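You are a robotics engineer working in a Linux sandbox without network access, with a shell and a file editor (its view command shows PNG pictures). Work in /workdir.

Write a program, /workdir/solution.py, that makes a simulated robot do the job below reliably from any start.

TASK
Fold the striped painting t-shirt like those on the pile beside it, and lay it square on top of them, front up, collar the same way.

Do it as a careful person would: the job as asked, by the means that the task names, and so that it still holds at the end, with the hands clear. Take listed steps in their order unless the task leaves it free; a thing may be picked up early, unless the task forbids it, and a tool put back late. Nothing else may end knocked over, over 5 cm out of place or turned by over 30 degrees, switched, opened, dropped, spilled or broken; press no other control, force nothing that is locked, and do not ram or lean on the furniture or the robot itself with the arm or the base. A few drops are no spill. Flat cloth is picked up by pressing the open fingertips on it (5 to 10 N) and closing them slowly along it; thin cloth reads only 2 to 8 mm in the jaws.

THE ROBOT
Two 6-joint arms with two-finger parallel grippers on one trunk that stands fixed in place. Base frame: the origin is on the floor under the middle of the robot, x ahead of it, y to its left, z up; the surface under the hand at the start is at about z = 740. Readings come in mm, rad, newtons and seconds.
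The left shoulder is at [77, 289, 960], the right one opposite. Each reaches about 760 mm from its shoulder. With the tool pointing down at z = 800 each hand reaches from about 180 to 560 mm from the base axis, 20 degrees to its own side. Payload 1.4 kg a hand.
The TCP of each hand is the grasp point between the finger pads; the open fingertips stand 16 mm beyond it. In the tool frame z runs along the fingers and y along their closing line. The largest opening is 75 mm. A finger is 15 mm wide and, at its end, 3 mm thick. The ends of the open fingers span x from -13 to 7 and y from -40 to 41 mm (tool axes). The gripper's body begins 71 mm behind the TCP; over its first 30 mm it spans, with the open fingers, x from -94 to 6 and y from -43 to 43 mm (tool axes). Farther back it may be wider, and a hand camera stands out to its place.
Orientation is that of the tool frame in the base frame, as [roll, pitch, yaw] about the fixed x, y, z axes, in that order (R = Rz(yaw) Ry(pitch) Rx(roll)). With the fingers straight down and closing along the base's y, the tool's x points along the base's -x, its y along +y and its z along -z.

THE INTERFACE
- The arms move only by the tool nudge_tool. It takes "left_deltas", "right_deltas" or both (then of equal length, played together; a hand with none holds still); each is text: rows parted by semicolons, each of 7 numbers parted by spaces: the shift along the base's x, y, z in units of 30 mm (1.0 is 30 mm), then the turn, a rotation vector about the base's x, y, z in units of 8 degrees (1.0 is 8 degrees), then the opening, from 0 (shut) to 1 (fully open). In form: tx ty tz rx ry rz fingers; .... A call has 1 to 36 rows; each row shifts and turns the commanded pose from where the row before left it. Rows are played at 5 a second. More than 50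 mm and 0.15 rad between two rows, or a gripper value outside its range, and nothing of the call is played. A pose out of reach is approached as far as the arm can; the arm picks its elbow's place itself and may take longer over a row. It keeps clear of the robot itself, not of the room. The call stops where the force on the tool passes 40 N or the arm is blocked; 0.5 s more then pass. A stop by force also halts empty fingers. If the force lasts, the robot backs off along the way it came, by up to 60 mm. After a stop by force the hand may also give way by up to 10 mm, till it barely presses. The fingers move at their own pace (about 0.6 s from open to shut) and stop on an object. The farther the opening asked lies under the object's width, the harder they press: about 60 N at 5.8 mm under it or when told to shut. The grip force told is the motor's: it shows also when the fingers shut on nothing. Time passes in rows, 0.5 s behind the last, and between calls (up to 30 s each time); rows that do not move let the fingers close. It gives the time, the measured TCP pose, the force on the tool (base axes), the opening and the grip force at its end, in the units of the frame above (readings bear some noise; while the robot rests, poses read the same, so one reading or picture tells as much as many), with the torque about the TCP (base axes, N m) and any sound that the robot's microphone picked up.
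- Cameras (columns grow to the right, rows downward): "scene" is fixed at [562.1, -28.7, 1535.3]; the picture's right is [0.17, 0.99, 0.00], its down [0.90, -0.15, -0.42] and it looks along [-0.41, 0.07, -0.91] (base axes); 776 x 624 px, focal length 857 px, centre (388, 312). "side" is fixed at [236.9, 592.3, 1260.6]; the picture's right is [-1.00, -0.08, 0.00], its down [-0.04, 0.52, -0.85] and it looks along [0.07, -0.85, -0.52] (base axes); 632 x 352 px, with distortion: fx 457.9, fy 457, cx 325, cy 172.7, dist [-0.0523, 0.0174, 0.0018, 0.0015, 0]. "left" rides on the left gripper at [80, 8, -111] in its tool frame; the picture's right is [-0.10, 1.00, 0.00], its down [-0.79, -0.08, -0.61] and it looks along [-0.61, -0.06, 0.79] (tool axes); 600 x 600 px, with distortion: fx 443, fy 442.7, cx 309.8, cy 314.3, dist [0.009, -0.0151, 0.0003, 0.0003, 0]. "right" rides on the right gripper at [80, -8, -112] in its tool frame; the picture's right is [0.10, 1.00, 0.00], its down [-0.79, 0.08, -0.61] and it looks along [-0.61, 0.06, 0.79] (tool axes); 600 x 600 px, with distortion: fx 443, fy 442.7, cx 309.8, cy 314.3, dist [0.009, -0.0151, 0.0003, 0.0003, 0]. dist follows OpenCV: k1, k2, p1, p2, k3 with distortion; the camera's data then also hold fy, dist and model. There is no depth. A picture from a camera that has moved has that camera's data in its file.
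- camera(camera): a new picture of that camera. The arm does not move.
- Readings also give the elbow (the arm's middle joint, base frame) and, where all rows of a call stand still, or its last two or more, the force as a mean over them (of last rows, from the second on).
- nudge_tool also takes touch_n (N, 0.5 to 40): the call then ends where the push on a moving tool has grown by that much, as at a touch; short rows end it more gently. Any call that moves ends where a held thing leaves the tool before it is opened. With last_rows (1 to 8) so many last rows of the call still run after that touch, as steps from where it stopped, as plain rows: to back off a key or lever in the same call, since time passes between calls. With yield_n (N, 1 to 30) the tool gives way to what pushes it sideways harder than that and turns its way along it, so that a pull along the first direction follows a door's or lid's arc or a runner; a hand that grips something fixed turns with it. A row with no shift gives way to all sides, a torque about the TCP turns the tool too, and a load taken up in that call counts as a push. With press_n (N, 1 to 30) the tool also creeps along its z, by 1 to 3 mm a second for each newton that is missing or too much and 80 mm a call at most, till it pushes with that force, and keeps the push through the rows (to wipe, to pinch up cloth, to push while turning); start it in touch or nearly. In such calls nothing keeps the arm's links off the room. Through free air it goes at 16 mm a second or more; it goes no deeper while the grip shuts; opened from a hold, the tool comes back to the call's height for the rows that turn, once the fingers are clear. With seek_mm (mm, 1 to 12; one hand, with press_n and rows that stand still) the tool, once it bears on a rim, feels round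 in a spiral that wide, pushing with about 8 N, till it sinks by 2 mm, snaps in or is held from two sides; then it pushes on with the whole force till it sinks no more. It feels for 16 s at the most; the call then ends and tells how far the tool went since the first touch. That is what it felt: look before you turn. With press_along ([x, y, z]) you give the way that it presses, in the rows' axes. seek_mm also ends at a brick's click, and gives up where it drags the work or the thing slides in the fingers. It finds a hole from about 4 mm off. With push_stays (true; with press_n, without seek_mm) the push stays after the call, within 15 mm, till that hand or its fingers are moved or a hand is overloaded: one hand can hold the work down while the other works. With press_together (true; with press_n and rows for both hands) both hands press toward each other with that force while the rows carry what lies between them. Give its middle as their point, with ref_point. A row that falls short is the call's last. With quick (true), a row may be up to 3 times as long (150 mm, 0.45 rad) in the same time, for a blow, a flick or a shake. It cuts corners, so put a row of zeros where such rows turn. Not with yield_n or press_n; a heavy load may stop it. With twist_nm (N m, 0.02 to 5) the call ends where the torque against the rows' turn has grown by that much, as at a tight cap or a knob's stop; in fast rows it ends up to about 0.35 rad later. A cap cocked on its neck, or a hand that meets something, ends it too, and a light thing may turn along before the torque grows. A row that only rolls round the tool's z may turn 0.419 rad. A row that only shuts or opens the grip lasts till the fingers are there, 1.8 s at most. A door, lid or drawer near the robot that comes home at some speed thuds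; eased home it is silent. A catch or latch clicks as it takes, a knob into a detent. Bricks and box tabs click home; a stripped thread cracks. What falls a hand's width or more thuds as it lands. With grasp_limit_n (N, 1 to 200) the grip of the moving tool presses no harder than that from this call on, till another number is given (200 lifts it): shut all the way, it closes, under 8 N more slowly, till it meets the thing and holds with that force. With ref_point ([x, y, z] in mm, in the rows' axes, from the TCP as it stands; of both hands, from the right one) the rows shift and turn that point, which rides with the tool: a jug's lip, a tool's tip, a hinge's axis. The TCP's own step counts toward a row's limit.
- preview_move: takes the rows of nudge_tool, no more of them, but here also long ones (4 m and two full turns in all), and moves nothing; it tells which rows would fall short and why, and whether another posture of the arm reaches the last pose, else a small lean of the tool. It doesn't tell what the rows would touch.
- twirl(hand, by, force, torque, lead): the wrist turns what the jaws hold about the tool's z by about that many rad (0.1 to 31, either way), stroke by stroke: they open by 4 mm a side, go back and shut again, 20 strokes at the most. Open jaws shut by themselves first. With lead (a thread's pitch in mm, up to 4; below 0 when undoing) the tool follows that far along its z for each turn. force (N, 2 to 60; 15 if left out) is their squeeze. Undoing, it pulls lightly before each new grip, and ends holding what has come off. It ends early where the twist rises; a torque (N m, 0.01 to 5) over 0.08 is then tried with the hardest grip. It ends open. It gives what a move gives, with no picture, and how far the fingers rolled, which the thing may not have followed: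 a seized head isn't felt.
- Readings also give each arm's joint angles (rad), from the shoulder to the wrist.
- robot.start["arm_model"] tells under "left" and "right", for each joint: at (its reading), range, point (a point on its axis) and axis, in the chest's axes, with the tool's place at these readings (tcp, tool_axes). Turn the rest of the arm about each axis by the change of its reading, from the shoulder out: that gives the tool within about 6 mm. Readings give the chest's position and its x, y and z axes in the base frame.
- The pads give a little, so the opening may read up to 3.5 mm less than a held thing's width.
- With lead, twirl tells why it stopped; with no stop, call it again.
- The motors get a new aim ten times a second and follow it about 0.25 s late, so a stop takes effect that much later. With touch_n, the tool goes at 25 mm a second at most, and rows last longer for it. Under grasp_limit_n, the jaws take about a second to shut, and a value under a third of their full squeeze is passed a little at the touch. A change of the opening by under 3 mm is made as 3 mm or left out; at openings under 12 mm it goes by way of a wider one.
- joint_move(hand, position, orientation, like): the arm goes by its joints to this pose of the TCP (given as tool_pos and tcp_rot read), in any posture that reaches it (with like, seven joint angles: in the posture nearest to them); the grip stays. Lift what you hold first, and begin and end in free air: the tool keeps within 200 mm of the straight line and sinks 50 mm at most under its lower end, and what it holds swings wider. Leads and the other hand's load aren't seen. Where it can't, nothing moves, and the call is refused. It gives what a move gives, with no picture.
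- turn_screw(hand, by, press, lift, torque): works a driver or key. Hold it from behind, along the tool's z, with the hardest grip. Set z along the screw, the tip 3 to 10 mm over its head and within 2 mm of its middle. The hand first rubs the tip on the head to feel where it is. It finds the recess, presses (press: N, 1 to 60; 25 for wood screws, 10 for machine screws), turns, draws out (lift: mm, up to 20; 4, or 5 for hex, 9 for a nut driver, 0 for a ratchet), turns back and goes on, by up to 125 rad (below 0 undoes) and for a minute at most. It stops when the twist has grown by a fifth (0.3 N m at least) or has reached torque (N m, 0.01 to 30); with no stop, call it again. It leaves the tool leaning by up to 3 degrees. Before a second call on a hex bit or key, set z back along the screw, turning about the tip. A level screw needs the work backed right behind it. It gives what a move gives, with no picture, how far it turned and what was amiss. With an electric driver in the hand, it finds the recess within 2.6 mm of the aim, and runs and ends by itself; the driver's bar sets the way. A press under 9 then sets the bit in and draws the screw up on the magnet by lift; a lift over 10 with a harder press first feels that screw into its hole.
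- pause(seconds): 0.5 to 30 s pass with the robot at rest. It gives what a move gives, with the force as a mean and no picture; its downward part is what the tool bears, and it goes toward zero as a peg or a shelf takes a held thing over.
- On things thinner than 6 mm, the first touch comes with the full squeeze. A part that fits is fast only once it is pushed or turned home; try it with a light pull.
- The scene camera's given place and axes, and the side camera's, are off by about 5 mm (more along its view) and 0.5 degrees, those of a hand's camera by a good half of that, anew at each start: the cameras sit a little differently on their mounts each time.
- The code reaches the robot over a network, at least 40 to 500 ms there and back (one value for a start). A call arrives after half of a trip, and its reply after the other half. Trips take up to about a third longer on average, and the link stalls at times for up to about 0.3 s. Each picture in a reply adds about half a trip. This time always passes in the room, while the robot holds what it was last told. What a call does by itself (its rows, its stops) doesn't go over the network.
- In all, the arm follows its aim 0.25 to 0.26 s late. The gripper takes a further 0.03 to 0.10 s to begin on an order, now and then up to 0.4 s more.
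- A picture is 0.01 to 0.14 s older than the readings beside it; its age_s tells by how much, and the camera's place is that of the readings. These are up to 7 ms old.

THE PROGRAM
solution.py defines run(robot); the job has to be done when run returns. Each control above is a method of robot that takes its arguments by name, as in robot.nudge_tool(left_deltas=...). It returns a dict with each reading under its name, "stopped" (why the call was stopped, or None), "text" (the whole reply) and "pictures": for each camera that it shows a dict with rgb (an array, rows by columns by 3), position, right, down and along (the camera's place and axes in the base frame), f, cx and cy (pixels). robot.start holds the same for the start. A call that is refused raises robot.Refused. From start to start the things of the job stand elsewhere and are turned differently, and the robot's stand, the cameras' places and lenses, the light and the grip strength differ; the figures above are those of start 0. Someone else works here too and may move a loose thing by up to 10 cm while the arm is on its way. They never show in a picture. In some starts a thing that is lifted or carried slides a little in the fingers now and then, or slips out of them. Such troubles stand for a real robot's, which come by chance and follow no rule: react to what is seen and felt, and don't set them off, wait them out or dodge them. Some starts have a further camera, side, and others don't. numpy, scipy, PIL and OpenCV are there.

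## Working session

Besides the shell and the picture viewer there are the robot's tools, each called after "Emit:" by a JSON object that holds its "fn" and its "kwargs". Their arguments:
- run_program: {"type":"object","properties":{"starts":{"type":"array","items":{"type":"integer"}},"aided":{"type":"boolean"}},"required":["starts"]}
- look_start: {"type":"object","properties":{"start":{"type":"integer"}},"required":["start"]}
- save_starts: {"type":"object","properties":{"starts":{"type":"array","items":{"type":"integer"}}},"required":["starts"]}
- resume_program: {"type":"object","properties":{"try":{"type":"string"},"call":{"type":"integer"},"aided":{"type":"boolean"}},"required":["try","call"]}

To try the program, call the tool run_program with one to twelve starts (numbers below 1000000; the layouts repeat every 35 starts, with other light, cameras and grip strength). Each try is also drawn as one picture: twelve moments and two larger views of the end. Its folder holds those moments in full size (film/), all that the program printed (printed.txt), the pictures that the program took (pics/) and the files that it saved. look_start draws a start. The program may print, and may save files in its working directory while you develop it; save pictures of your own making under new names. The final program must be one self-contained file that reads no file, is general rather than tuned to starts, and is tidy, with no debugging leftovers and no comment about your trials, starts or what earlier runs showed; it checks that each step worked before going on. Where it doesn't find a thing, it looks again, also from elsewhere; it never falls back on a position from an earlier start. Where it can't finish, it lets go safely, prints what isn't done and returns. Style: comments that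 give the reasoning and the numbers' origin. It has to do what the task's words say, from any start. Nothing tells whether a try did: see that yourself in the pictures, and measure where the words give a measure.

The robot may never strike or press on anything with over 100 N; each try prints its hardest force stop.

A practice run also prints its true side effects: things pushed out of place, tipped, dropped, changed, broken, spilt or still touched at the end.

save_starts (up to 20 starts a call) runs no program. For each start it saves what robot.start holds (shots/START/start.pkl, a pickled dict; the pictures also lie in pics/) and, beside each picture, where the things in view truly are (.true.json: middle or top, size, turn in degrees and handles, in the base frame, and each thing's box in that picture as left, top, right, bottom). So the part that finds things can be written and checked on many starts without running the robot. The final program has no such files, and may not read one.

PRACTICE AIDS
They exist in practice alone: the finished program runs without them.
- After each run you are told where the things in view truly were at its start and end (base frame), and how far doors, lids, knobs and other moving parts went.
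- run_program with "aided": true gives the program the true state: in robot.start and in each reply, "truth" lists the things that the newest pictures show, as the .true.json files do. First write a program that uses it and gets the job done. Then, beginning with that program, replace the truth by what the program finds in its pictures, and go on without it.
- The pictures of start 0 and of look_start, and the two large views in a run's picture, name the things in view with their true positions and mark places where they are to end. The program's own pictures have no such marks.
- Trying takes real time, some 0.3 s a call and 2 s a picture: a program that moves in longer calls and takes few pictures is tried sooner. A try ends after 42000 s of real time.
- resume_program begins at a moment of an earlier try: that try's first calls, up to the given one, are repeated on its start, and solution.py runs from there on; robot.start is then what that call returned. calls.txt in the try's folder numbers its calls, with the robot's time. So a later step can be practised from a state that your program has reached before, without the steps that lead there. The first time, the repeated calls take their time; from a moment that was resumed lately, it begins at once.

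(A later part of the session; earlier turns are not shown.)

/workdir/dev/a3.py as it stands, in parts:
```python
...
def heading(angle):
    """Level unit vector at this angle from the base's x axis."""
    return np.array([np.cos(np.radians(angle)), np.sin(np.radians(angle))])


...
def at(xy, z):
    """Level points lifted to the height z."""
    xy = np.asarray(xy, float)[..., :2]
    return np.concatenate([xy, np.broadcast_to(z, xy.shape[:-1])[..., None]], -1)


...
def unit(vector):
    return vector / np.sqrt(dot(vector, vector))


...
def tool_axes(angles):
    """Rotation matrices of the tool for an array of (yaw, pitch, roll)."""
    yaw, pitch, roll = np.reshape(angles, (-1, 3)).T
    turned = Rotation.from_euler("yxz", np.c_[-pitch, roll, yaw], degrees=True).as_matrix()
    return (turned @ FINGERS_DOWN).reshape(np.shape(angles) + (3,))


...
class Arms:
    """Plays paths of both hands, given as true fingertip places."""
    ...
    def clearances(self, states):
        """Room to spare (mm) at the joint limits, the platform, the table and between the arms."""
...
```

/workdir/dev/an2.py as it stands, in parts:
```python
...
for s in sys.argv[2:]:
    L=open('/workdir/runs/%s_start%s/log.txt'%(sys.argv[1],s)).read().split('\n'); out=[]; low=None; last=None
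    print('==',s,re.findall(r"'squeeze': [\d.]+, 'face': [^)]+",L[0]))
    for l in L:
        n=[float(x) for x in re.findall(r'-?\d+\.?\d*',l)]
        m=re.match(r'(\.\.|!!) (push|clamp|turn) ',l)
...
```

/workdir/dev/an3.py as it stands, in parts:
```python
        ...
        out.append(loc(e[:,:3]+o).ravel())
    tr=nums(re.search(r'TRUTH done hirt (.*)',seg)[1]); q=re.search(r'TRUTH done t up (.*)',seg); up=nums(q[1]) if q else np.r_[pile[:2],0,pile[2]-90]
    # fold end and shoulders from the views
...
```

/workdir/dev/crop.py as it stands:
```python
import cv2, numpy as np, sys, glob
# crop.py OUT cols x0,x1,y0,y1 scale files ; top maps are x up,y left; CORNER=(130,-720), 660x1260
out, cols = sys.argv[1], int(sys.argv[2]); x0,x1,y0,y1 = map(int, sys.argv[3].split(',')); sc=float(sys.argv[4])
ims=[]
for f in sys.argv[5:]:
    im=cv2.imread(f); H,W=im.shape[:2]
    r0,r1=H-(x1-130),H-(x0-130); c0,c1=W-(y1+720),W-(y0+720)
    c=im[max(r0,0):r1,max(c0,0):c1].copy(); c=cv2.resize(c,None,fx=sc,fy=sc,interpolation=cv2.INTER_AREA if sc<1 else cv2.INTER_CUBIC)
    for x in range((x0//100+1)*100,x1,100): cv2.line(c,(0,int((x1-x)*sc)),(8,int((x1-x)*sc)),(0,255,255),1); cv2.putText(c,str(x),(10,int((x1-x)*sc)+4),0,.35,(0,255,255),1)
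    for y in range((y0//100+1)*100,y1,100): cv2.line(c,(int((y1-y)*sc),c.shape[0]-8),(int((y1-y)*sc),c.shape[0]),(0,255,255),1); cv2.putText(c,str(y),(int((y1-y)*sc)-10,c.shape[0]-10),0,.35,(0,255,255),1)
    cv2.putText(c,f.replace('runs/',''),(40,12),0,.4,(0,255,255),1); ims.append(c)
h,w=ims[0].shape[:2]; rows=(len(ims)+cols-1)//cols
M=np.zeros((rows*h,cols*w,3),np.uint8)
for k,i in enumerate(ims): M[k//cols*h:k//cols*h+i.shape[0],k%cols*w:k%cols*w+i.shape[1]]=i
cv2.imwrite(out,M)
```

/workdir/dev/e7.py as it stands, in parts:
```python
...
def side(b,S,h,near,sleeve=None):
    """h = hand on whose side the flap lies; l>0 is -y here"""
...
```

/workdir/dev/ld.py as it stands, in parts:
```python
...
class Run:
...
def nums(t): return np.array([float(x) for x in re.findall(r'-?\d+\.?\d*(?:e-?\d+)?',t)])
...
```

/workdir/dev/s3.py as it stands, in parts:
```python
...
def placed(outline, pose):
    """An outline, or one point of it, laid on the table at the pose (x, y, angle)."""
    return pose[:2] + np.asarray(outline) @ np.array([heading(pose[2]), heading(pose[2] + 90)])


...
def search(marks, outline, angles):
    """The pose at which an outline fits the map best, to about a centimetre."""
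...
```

```bash
cd /workdir; ST="190 195 199 180 207 193 196 206 209 184 205 188"; F=""; for s in $ST; do F="$F $(ls runs/017_start$s/top*_done.png | tail -1)"; done; python3 - $F <<'E'
import sys,cv2,numpy as np,re
ims=[]
for f in sys.argv[1:]:
    log=open(f.rsplit('/',1)[0]+'/log.txt').read()
    up=[float(x) for x in re.findall(r'-?\d+\.?\d*',re.findall(r'TRUTH done t up (.*)',log)[-1])]
    im=cv2.imread(f); H,W=im.shape[:2]
    # pixel: row = H-1-(x-130), col = W-1-(y+720)
    r=int(H-1-(up[0]-130)); c=int(W-1-(up[1]+720))
    t=np.pad(im,((200,200),(200,200),(0,0)))[r+50:r+350,c+60:c+340].copy()
    t=cv2.resize(t,None,fx=1.2,fy=1.2); cv2.putText(t,f.split('/')[1],(4,14),0,0.45,(0,255,255),1); ims.append(t)
cv2.imwrite('/tmp/a.png',np.vstack([np.hstack(ims[i:i+4]) for i in (0,4,8)]))
E
```

```text
(no output)
```

View /tmp/a.png

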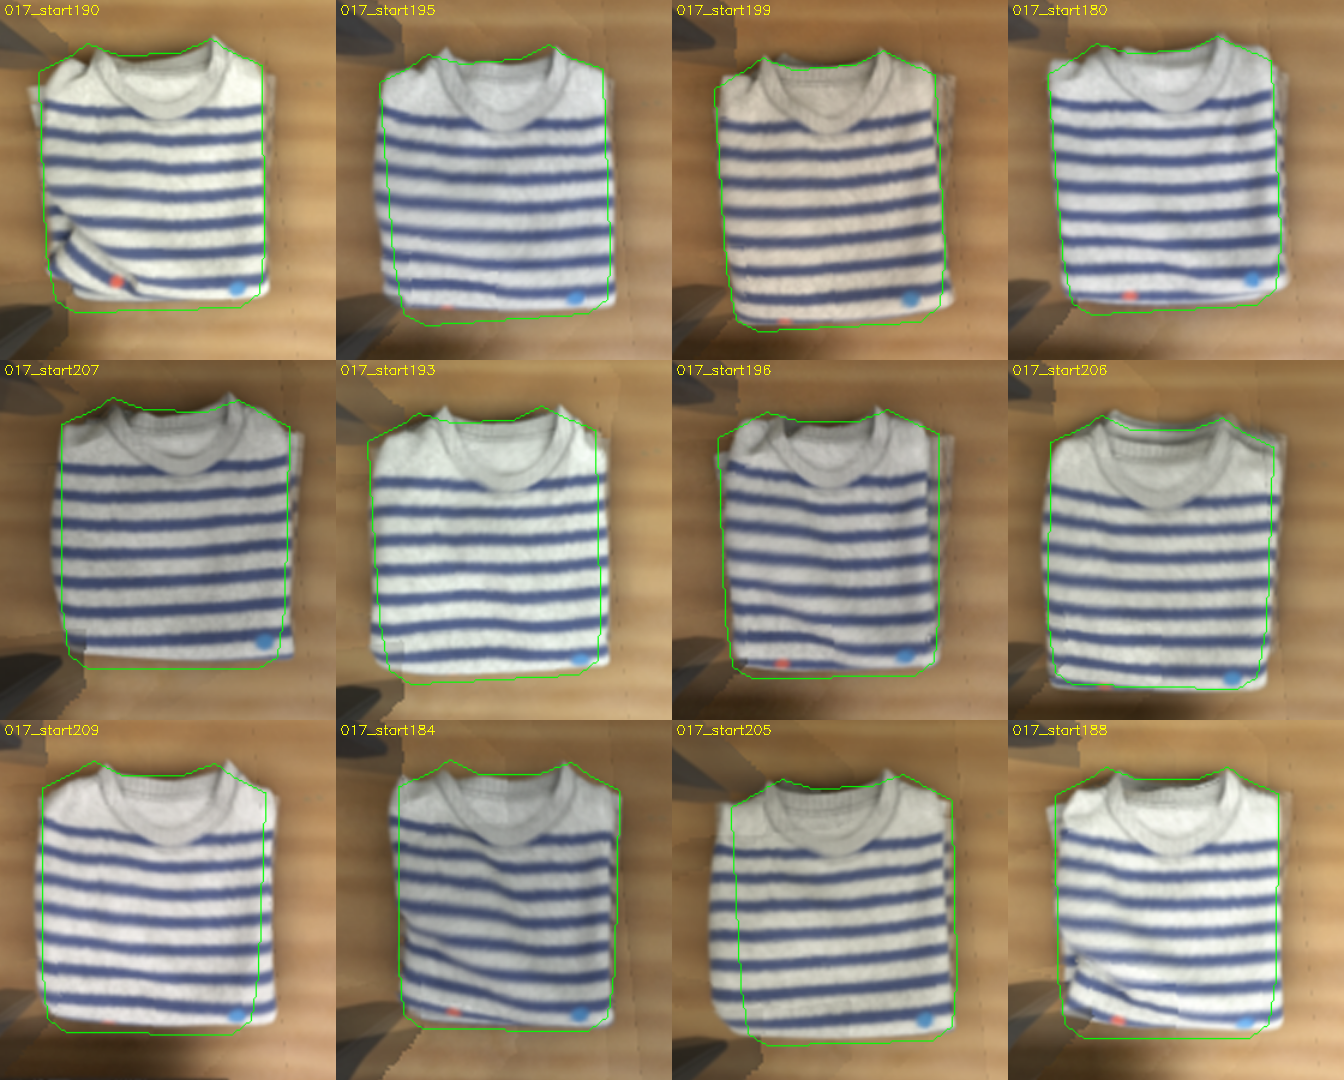

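```bash
cd /workdir; python3 dev/picat.py runs/017_start190 | tr ' ' '\n' | grep -E 'drag|S4|release' | tr '\n' ' '; for s in 190 195 199 180 207 193 196 206 209 184 205 188; do echo -n "$s:$(ls runs/017_start$s/pics | grep -c side) "; done; cat dev/mont.py; python3 dev/mont.py /tmp/a.png 4 420 $(python3 dev/picat.py drag1:scene runs/017_start190 runs/017_start184 runs/017_start188 runs/017_start193 runs/017_start180 runs/017_start209 runs/017_start207 runs/017_start206)
```

```text
drag1:134_scene drag1:135_side drag1:136_right S41:139_scene S41:140_left S41:141_right 190:20 195:20 199:24 180:20 207:24 193:20 196:24 206:28 209:24 184:20 205:28 188:24 import cv2, numpy as np, sys
def mont(files,out,cols=4,w=480):
    ims=[]
    for f in files:
        im=cv2.imread(f) if isinstance(f,str) else f
        h=int(im.shape[0]*w/im.shape[1]); im=cv2.resize(im,(w,h),interpolation=cv2.INTER_AREA)
        if isinstance(f,str): cv2.putText(im,f[-28:],(3,12),0,0.4,(0,255,255),1)
        ims.append(im)
    H=max(i.shape[0] for i in ims)
    rows=(len(ims)+cols-1)//cols
    M=np.zeros((rows*H,cols*w,3),np.uint8)
    for k,i in enumerate(ims): M[k//cols*H:k//cols*H+i.shape[0],k%cols*w:(k%cols+1)*w]=i
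    cv2.imwrite(out,M)
if __name__=='__main__':
    mont(sys.argv[4:],sys.argv[1],int(sys.argv[2]),int(sys.argv[3]))
```

View /tmp/a.png

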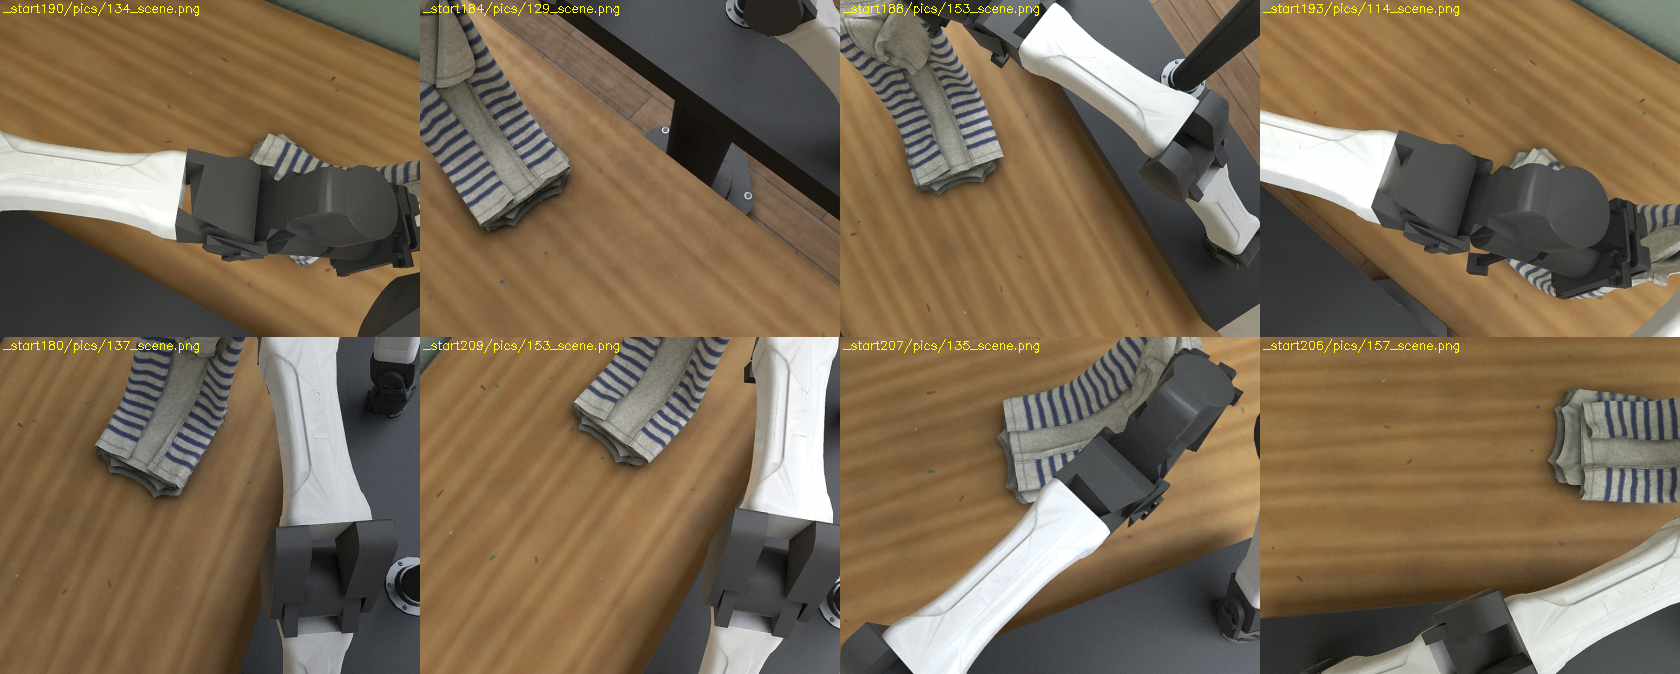

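```bash
cd /workdir; R="runs/017_start190 runs/017_start184 runs/017_start188 runs/017_start180 runs/017_start209 runs/017_start195"; python3 dev/mont.py /tmp/a.png 6 280 $(python3 dev/picat.py drag1:right $R) $(python3 dev/picat.py S41:left $R) $(python3 dev/picat.py S41:scene $R); python3 - <<'E'
import re,numpy as np
np.set_printoptions(precision=1,suppress=True,linewidth=200)
for s in "190 184 188 180 209 195 199 207 193 196 206 205".split():
    t=open('/workdir/runs/017_start%s/log.txt'%s).read()
    i=t.index('S4 length'); g=re.findall(r'GRIP (.*)',t[:i])[-1]
    print(s,g,'|',re.search(r'S4 length.*',t)[0][3:],'|',re.search(r'skew -?\d.*',t[i:])[0],'|',re.findall(r'drag .*end (.*)',t)[-1].replace('. ',' ').replace('  ',' '))
E
```

```text
190 [3.7 2.5] lag [ 1.3  2.7 -3.4  4.7] | length 397 span 140 aside -1 trail 256 | skew -8.3 | [ 313 -317 1041 -59  62  -2 451 -344 1033  29  15  -0.]
184 [2.6 2.6] lag [ 5.4  5.1 -3.3  6.6] | length 398 span 144 aside 0 trail 258 | skew -6.2 | [ 355 -327 1040 -58  66  -6 498 -348 1034  32  19  -7.]
188 [3.2 2. ] lag [ 4.3  7.1 -7.7 12.8] | length 394 span 133 aside -1 trail 253 | skew -6.2 | [ 322 -318 1040 -61  62  -3 451 -347 1034  28  16  -2.]
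180 [3.1 3.3] lag [ 4.4  5.2 -4.3  5.7] | length 390 span 139 aside -3 trail 248 | skew -7.8 | [ 325 -308 1040 -57  58  -9 463 -329 1034  31  20  -5.]
209 [4.6 4.4] lag [ 2.1  4.5 -2.8  6.3] | length 395 span 147 aside -3 trail 254 | skew -7.5 | [ 315 -317 1040 -58  63  -3 460 -342 1034  31  15  -0.]
195 [5.3 2. ] lag [ 7.8  3.7 -5.4 11.4] | length 394 span 148 aside 0 trail 253 | skew 0.2 | [ 297 -315 1037 -62  60  -3 440 -353 1037  27  16  -1.]
199 [3.5 2.6] lag [ 2.7  2.1 -4.7  5.9] | length 398 span 130 aside -2 trail 258 | skew -7.9 | [ 331 -331 1040 -59  66  -5 459 -351 1034  31  20  -4.]
207 [2.9 2.9] lag [ 1.5  5.5 -2.4  3.7] | length 392 span 146 aside 2 trail 250 | skew -10.5 | [ 349 -323 1042 -57  66  -6 494 -339 1032  33  21  0.]
193 [2.6 2.7] lag [ 4.5  4.9 -3.4  6.4] | length 392 span 143 aside -3 trail 250 | skew -4.7 | [ 330 -318 1039 -58  63 -10 471 -344 1035  30  20  -5.]
196 [5.5 2.9] lag [ 3.4  3.7 -5.9  8.3] | length 401 span 115 aside -2 trail 262 | skew -13.3 | [ 328 -329 1043 -60  65  -5 442 -346 1031  30  15  -1.]
206 [2.4 2.2] lag [ 7.3  5.4 -5.4 10.7] | length 400 span 133 aside 0 trail 261 | skew -9.1 | [ 319 -351 1041 -60  67  -7 450 -374 1033  30  20  -5.]
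205 [4.2 2.2] lag [ 4.8  4.1 -5.1  8.7] | length 403 span 134 aside 1 trail 265 | skew -1.7 | [ 332 -332 1038 -57  66  -4 465 -352 1036  33  17  -2.]
```

View /tmp/a.png

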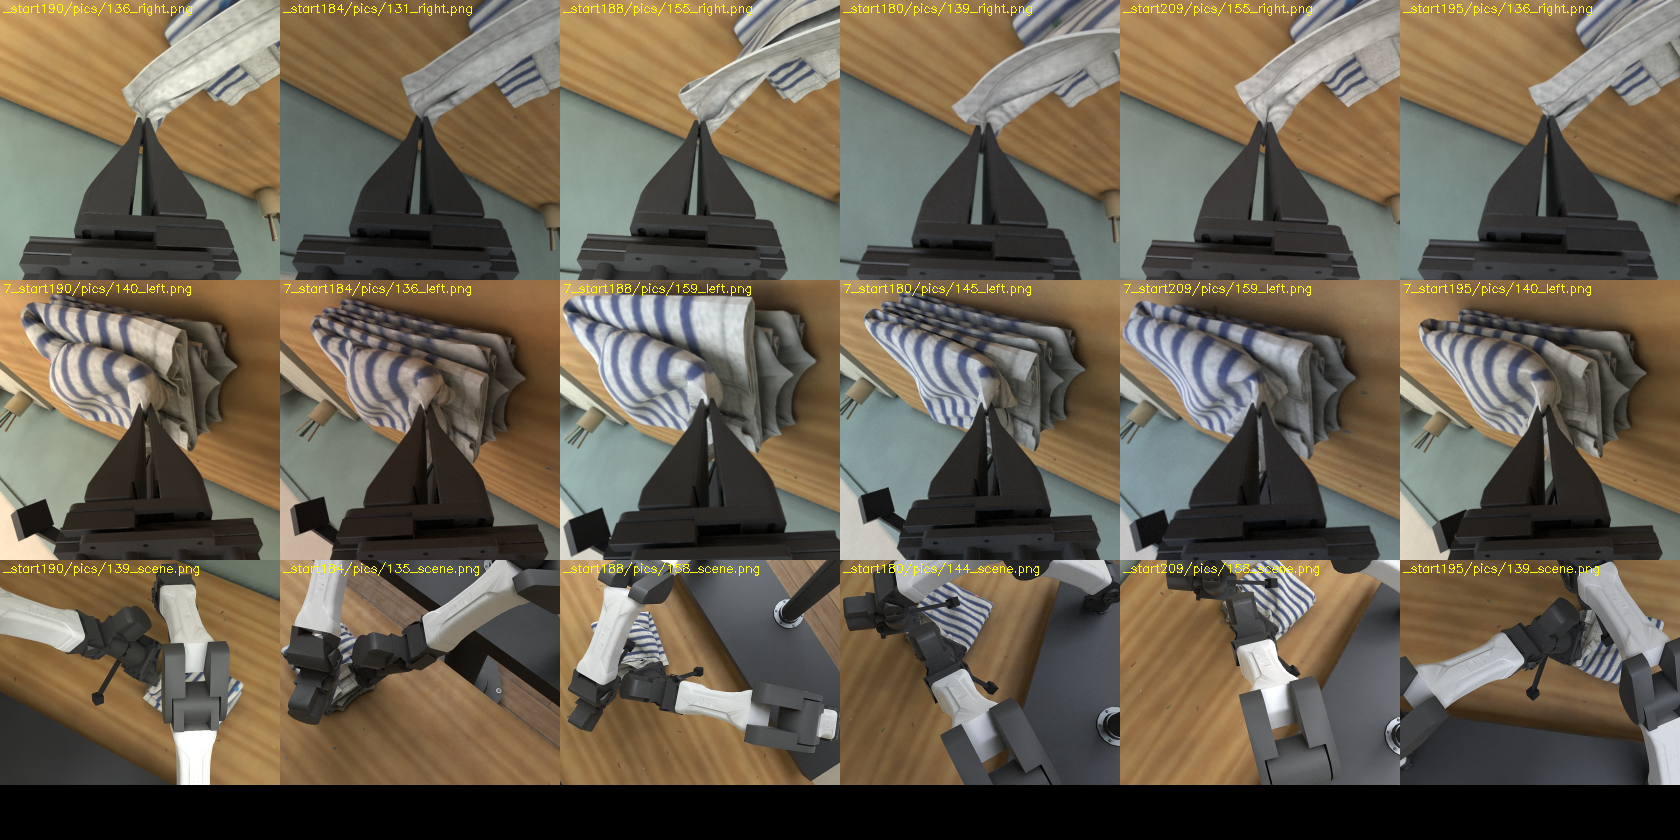

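```bash
cd /workdir; cat > dev/an5.py <<'E'
import sys; sys.path.insert(0,'/workdir/dev')
from ld import *
np.set_printoptions(precision=1,suppress=True,linewidth=220)
rows=[]
for d in sys.argv[1:]:
    t=open(d+'/log.txt').read(); m=re.search(r'^(\.\.|!!) drag.*end (.*)$',t,re.M)
    if not m: continue
    pre,seg=t[:m.start()],t[m.start():]
    pile=nums(re.findall(r'PILE \[(.*?)\]',pre)[-1]); A=np.array([heading(pile[2]),heading(pile[2]+90)]); loc=lambda p:(np.asarray(p)[...,:2]-pile[:2])@A.T
    off=nums(re.findall(r'OFF (.*)',pre)[-1])
    q=re.findall(r'^(?:\.\.|!!) pinch .*end (.*)$',pre,re.M)[-1]; g=nums(q).reshape(2,6)[:,:3]+nums(re.findall(r'off \[(.*?)\]',pre)[-1]).reshape(2,3)
    e=nums(m[2]).reshape(2,6); o=nums(re.search(r'off \[(.*?)\]',seg)[1]).reshape(2,3); e=e[:,:3]+o
    sang=float(re.findall(r'SHAPE angle (\S+)',pre)[-1])
    s0=-np.diff(g[:,:2]@heading(sang+90))[0]; dz0=g[0,2]-g[1,2]
    s1=-np.diff(loc(e)[:,0])[0]; dz=e[0,2]-e[1,2]
    tr=nums(re.search(r'TRUTH done hirt (.*)',seg)[1]); hem=loc(tr[3:9].reshape(2,3)); mid=loc(tr[:2])
    ts=nums(re.findall(r'TRUTH shape hirt (.*)',pre)[-1]); h0=loc(ts[3:9].reshape(2,3)); m0=loc(ts[:2])
    gr=re.findall(r'GRIP (.*)',pre)[-1]; w=nums(gr)
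    eff=0.5*s1-0.87*dz-s0
    rows.append([hem[:,1].mean(),mid[1],eff,s0,s1,dz,dz0,h0[:,1].mean(),m0[1],off[0],off[1],off[2],w[0],w[1],w[3],w[5],loc(e)[:,1].mean(),loc(g)[:,1].mean()])
    print(d[-12:],np.array(rows[-1]))
X=np.array(rows); names='hem mid eff s0 s1 dz dz0 hem0 mid0 offx offy offa wL wR lagL lagR lat lat0'.split()
print(names); print('corr',np.round(np.corrcoef(X.T)[0],2).tolist())
for cols in ([2],[2,7],[2,3],[2,3,7],[2,15],[2,3,11],[2,3,7,15]):
    A=np.c_[X[:,cols],np.ones(len(X))]; c=np.linalg.lstsq(A,X[:,0],rcond=None)[0]; print([names[k] for k in cols],c,'res %.1f'%np.sqrt(((A@c-X[:,0])**2).sum()/(len(X)-len(c))))
E
python3 dev/an5.py runs/016_* runs/017_* | sed 's/  */ /g'
```

```text
016_start140 [ 3. 3.9 -3.9 2.1 1.8 3. 1.1 9.5 0.1 0.9 -0.3 0. 2.7 3.1 0. 3.1 0.7 -1.1]
016_start146 [ 4. 6.5 4.9 -2. 2.8 -1.7 -1.4 7. -4.3 -2.7 -5.3 0.5 3.2 3.2 3.2 5.4 -0.6 -6.2]
016_start149 [-23.9 4.4 3.4 -8.3 3. 7.3 -0.4 -22.9 -8.4 1.9 2.1 2.5 3.8 4.8 4.5 3. 4.6 -3.9]
016_start150 [ 2.2 -0.4 4.1 -3.4 3.6 1.3 0.5 -10. -18.7 -9.3 -1.1 1.5 4.7 2.9 3.3 5.3 2. -14.2]
016_start152 [-11.7 -0. 4.8 -5.6 1.7 1.9 1.1 7.8 1.4 2.9 6. 0.4 2.6 3.1 4.2 1.7 3.3 2.1]
016_start154 [ 8.7 4.1 8.8 -8.4 2.3 0.9 -0.6 1.9 -5.6 1.2 -0.7 1.1 3.3 3.3 4. 1.8 4.4 0.9]
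016_start159 [ -4.1 2.4 1.3 -0.4 3.3 0.9 2. 31.5 13. -10.2 -1.5 -2.8 3.2 4.2 6.1 6.3 0. -2.9]
016_start163 [-49.7 -13.2 8. -2.1 4. -4.4 1. 21.2 6.1 -5.3 -7. -1.6 3.4 3. 3. 3.1 1.5 -0.9]
016_start166 [-16.1 -2.5 5. -4.1 2.6 0.5 0.6 9.4 -2.3 -0.6 -1.5 0.2 5.7 4.8 2.7 1.6 1.2 -1.2]
016_start168 [-6.5 4.5 0.3 -3.3 2.3 4.7 2.3 6.8 -0.7 -2.2 -1.1 0.4 3.7 3.3 4. 5.3 3.6 -2. ]
016_start172 [-34.3 -2.2 5.5 -3.8 -1. -2.5 -0.3 -3.9 -6.2 0.2 -11.4 1.4 2.9 2. 2.7 3.4 -5.4 -6.3]
017_start180 [ 5.4 4.1 -2.5 -5.6 -6.1 5.8 1.1 -14.7 -15. -3.8 -4.4 2.2 3.1 3.3 5.2 5.7 4.5 -8.8]
017_start184 [ 3.5 3.5 -5.1 -2. -0.5 7.9 0.3 -19.1 -13.5 -4. 4.2 1.8 2.6 2.6 5.1 6.6 2.2 -10.2]
017_start188 [26.9 14.5 -3.3 -1.9 0.8 6.4 0.8 17.5 8.5 1.2 0.8 -0.9 3.2 2. 7.1 12.8 -0.3 0.7]
017_start190 [31.7 11.9 0.1 -6.2 2.2 8.3 2.4 -4. -6.3 0.2 1.6 1.2 3.7 2.5 2.7 4.7 -0.2 -5. ]
017_start193 [ 43.8 20.6 -2.6 2.2 0.7 0.9 -2.4 25.6 3. 0. -10.7 0.7 2.6 2.7 4.9 6.4 1.2 0. ]
017_start195 [ 8.7 10.3 -1.4 1.7 3.8 1.8 -1.2 5.4 4.4 0.5 -3. -0.4 5.3 2. 3.7 11.4 1.3 1.4]
017_start196 [ 24. 17.2 -3.7 -7.7 -3.2 11.3 0.5 -11.2 -8.9 -1.1 1.9 2.1 5.5 2.9 3.7 8.3 0.4 -8.3]
017_start199 [ 23.1 15.5 2.5 -5.5 2.1 4.7 -0.8 -17.5 -15.5 -2.7 -6. 2.6 3.5 2.6 2.1 5.9 2.5 -10.8]
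017_start205 [ 23.3 7.4 -3.8 2.5 3.9 3.8 3.9 -20. -25.9 -3.2 3.5 4.3 4.2 2.2 4.1 8.7 -0.4 -18.8]
017_start206 [ 47.1 20.8 -5.6 -2.8 -3.9 7.4 0.5 -1.7 -6.7 -8.5 -23.9 -0.2 2.4 2.2 5.4 10.7 0.4 -9.2]
017_start207 [ -6.1 -1.1 -4.4 -4.7 -2.7 8.9 -1.1 -10.5 -11.1 -0.2 -0.1 2.4 2.9 2.9 5.5 3.7 -3. -10.7]
017_start209 [ 26.3 15.5 -0.7 -3.1 4.7 7.1 2.4 -12.2 -12.9 -1.7 4.2 2.3 4.6 4.4 4.5 6.3 -0.6 -8. ]
['hem', 'mid', 'eff', 's0', 's1', 'dz', 'dz0', 'hem0', 'mid0', 'offx', 'offy', 'offa', 'wL', 'wR', 'lagL', 'lagR', 'lat', 'lat0']
corr [1.0, 0.92, -0.61, 0.18, -0.2, 0.52, 0.02, -0.1, -0.21, -0.06, -0.16, 0.21, -0.02, -0.33, 0.24, 0.62, -0.01, -0.23]
['eff'] [-3.3 7.3] res 19.2
['eff', 'hem0'] [-3.4 0. 7.3] res 19.6
['eff', 's0'] [-3.5 -0.5 5.8] res 19.6
['eff', 's0', 'hem0'] [-3.7 -0.9 0.1 4.7] res 20.0
['eff', 'lagR'] [ -2. 2.9 -10.2] res 18.3
['eff', 's0', 'offa'] [-3.3 -0.3 1.1 5.4] res 20.0
['eff', 's0', 'hem0', 'lagR'] [ -2.4 -1.4 0.1 3.2 -15.9] res 18.9
```

```bash
cd /workdir; grep -h "TRUTH drag hirt" runs/017_start{190,193,207}/log.txt | cut -c1-200; cat > /tmp/vis.py <<'E'
import sys; sys.path.insert(0,'/workdir/dev')
from ld import *
import itertools
R=Run('/workdir/runs/017_start184'); off,fr=R.mount[1]
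class Rb: start=pickle.load(open('/workdir/shots/9/start.pkl','rb'))
arms=Arms(Rb)
def chain(lift,L=395):
    h=np.arange(50,L-2.); p=.6*(L-h); k=np.argmin(abs(np.hypot(h,p)-p-lift)); h,p=h[k],p[k]
    s=np.linspace(0,h,30); x=p*np.arcsinh(s/p); z=np.hypot(s,p)-p
    x=x*(x[-1]+25)/x[-1]
    pts=np.c_[x[-1]-x,z][::-1]; d=unit(pts[0]-pts[2])
    return np.r_[[pts[0]+30*d],pts,[[x[-1]+L-h,0]]]
def test(px,way,lift,yaw,pitch,roll,L=(-45,50,0)):
    pile=np.array([px,-180.,77]); c=placed((114-way,0),pile); A,B=heading(-13),heading(77)
    tips=pair(c,740+lift,167,140); st=np.zeros((1,2,10)); st[0,:,:3]=tips; st[0,0,3:6]=np.add(L,[-13,0,0]); st[0,1,3:6]=[yaw-13,pitch,roll]
    sl,stand,_,btw=arms.clearances(st)
    ax=tool_axes(st[0,1,3:6]); eye=tips[1]-16*ax[:,2]+ax@off; F=fr@ax.T
    ch=chain(lift); W=lambda s,z,a: np.r_[c+s*B+a*A,745+z]
    def pix(P): q=F@(P-eye); return 310+443*q[0]/q[2],314+443*q[1]/q[2]
    res=[]
    e=np.array([(eye[:2]-c)@B,eye[2]-745,(eye[:2]-c)@A])
    for a in (96,-96):
        n=0
        for back in range(0,80,10):
            s=ch[-1,0]-back; u,v=pix(W(s,0,a)); ok=15<u<585 and 15<v<585 and not (v>240 and abs(u-315)<20+(v-240)*.55+15)
            # crossing of the line of sight with the cloth
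            t=(ch[:-1,1]-0)/(e[1]); side=ch[:-1,0]-(s+t*(e[0]-s)); k=np.flatnonzero((side[:-1]*side[1:]<0)&(ch[1:-1,1]>12))
            ok=ok and all(abs(a+t[j]*(e[2]-a))>95 for j in k)
            n+=ok
        res.append(n)
    return round(sl.min()),round(btw.min()),res
def pair(m,z,a,s): return at(m+np.outer([.5,-.5],s*heading(a)),z)
for lift in (170,220,260,295):
  for way in (-60,40):
    out=[]
    for yaw,pitch,roll in itertools.product((20,30,42,55,70,85,100),(0,8,16,24,32),(-20,-10,0,10,20)):
        r=[test(px,way,lift,yaw,pitch,roll) for px in (415,445)]
        if min(x[0] for x in r)>=6 and min(x[1] for x in r)>=14 and r[0][2][0]>=5: out.append((abs(yaw-42)+abs(pitch-15)+abs(roll)-3*r[0][2][1],(yaw,pitch,roll),r[0][2]))
    print(lift,way,len(out),[o[1:] for o in sorted(out)[:4]])
E
python3 /tmp/vis.py 2>&1 | sed 's/np.int64//g'
```

```text
    TRUTH drag hirt [ 387. -246.  884.] [ 382.  -72.  799.  433.  -88.  798.  319. -299.  969.  335. -254.  917.] [ 372. -355. 1018.] [1046.]
    TRUTH drag hirt [ 401. -256.  881.] [ 382.  -83.  803.  431. -103.  789.  338. -300.  970.  407. -288.  912.] [ 391. -360. 1038.] [1059.]
    TRUTH drag hirt [ 436. -251.  887.] [ 434.  -77.  795.  492.  -85.  794.  363. -307.  966.  454. -296.  966.] [ 416. -351. 1030.] [1055.]
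170 -60 1 [((20, 24, 20), [6, (0)])]
170 40 17 [((42, 16, 0), [8, (0)]), ((42, 24, 0), [5, (0)]), ((42, 16, -10), [8, (0)]), ((30, 16, 0), [(7), (0)])]
220 -60 0 []
220 40 0 []
260 -60 0 []
260 40 0 []
295 -60 0 []
295 40 0 []
```

```bash
cd /workdir; python3 - <<'E'
s=open('/tmp/vis.py').read()
s=s.replace("round(sl.min())","round(sl.reshape(2,7)[1].min())").replace("for lift in (170,220,260,295)","for lift in (190,220,250,290)").replace("for way in (-60,40)","for way in (0,60,110)").replace("(20,30,42,55,70,85,100),(0,8,16,24,32),(-20,-10,0,10,20)","(30,42,55,70,85,100,115),(0,8,16,24,32,42),(-30,-20,-10,0,10,20)").replace("min(x[1] for x in r)>=14","min(x[1] for x in r)>=5").replace("r[0][2]))\n","[int(k) for k in r[0][2]],r[0][1]))\n").replace("[:4]","[:3]")
open('/tmp/vis.py','w').write(s)
E
python3 /tmp/vis.py 2>&1
```

```text
190 0 13 [((30, 24, 0), [8, 0], 50), ((42, 24, -20), [7, 0], 31), ((55, 16, -30), [8, 0], 13)]
190 60 27 [((42, 16, 0), [8, 0], 75), ((42, 16, -10), [8, 0], 57), ((30, 16, 0), [8, 0], 50)]
190 110 35 [((42, 16, 0), [8, 0], 75), ((42, 16, -10), [8, 0], 57), ((42, 16, 10), [5, 0], 90)]
220 0 6 [((100, 42, -10), [8, 0], 69), ((115, 24, -20), [8, 0], 37), ((115, 32, -20), [8, 0], 50)]
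220 60 16 [((42, 16, -20), [8, 0], 36), ((55, 16, -30), [5, 0], 12), ((70, 8, -20), [5, 0], 35)]
220 110 22 [((42, 16, -10), [8, 0], 56), ((30, 16, 0), [8, 0], 50), ((42, 16, -20), [8, 0], 32)]
250 0 6 [((100, 42, -10), [8, 0], 69), ((115, 24, -20), [8, 0], 37), ((115, 32, -20), [8, 0], 50)]
250 60 6 [((100, 42, -10), [8, 0], 69), ((115, 24, -20), [8, 0], 37), ((115, 32, -20), [8, 0], 50)]
250 110 10 [((42, 16, -20), [5, 0], 27), ((115, 16, -10), [8, 0], 41), ((115, 8, -10), [8, 0], 36)]
290 0 1 [((115, 32, -30), [8, 0], 45)]
290 60 3 [((115, 24, -20), [8, 0], 37), ((115, 32, -20), [6, 0], 50), ((115, 32, -30), [8, 0], 45)]
290 110 3 [((115, 24, -20), [8, 0], 37), ((115, 32, -20), [6, 0], 50), ((115, 32, -30), [8, 0], 45)]
```

```bash
cd /workdir; python3 - <<'E'
import sys; sys.path.insert(0,'/workdir/dev')
from ld import *
np.set_printoptions(precision=0,suppress=True,linewidth=220)
for s in "190 184 188 180 209 195 199 207 193 196 206 205".split():
    t=open('/workdir/runs/017_start%s/log.txt'%s).read(); m=re.search(r'^(\.\.|!!) drag.*end (.*)$',t,re.M); pre,seg=t[:m.start()],t[m.start():]
    pile=nums(re.findall(r'PILE \[(.*?)\]',pre)[-1]); A=np.array([heading(pile[2]),heading(pile[2]+90)]); loc=lambda p:np.c_[(p[:,:2]-pile[:2])@A.T,p[:,2]]
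    out=[]
    for l in (re.findall(r'TRUTH shape hirt (.*)',pre)[-1],(re.findall(r'TRUTH drag hirt (.*)',seg) or ['0 '*20])[0],re.search(r'TRUTH done hirt (.*)',seg)[1]):
        v=nums(l); out.append(loc(v[3:15].reshape(4,3))[2:].ravel())
    print(s,*out)
E
F=""; for s in 190 184 188 180 209 206; do F="$F $(ls runs/017_start$s/top*_shape.png | tail -1)"; done; python3 dev/crop.py /tmp/a.png 3 330,650,-70,450 1.0 $F
```

```text
190 [237.  62. 745. 250. -34. 765.] [-147.   69.  969. -100.   63.  917.] [ 21.  61. 805.  12.  53. 796.]
184 [240.  57. 746. 249. -54. 759.] [-148.   65.  966.  -89.   52.  908.] [ 27.  53. 809.   2.  55. 790.]
188 [243.  72. 746. 250. -21. 759.] [-147.   65.  967. -121.  -16.  953.] [ -3.  56. 801. -14.  15. 793.]
180 [258.  51. 746. 258. -32. 758.] [-136.   64.  960.  -99.   47.  927.] [ 17.  52. 808.  20.  77. 796.]
209 [239.  57. 746. 238. -34. 767.] [-148.   63.  970. -103.   57.  924.] [ 13.  53. 809.  26.  57. 792.]
195 [253.  66. 745. 237. -24. 766.] [-139.   62.  960. -130.  -24.  959.] [-17.  25. 811.  -4.  24. 795.]
199 [260.  56. 745. 252. -59. 767.] [-150.   70.  963. -112.   65.  910.] [  7.  59. 809.  18.  81. 791.]
207 [238.  59. 748. 249. -41. 767.] [-144.   59.  966. -119.  -29.  966.] [ 22.  42. 804.  22.  13. 792.]
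193 [244.  69. 745. 264. -12. 771.] [-141.   70.  970. -115.    5.  912.] [ -6.  51. 790. -36.  56. 790.]
196 [247.  63. 750. 234. -38. 763.] [-149.   70.  965.  -98.   54.  908.] [ 16.  65. 815. -11.  85. 793.]
206 [261.  62. 746. 276. -38. 770.] [-164.   71.  974. -106.   75.  905.] [ 28.  42. 787.  -6. 121. 772.]
205 [239.  49. 746. 257. -60. 765.] [-154.   63.  968. -128.  -32.  943.] [ 15.  54. 804. -12.  32. 796.]
```

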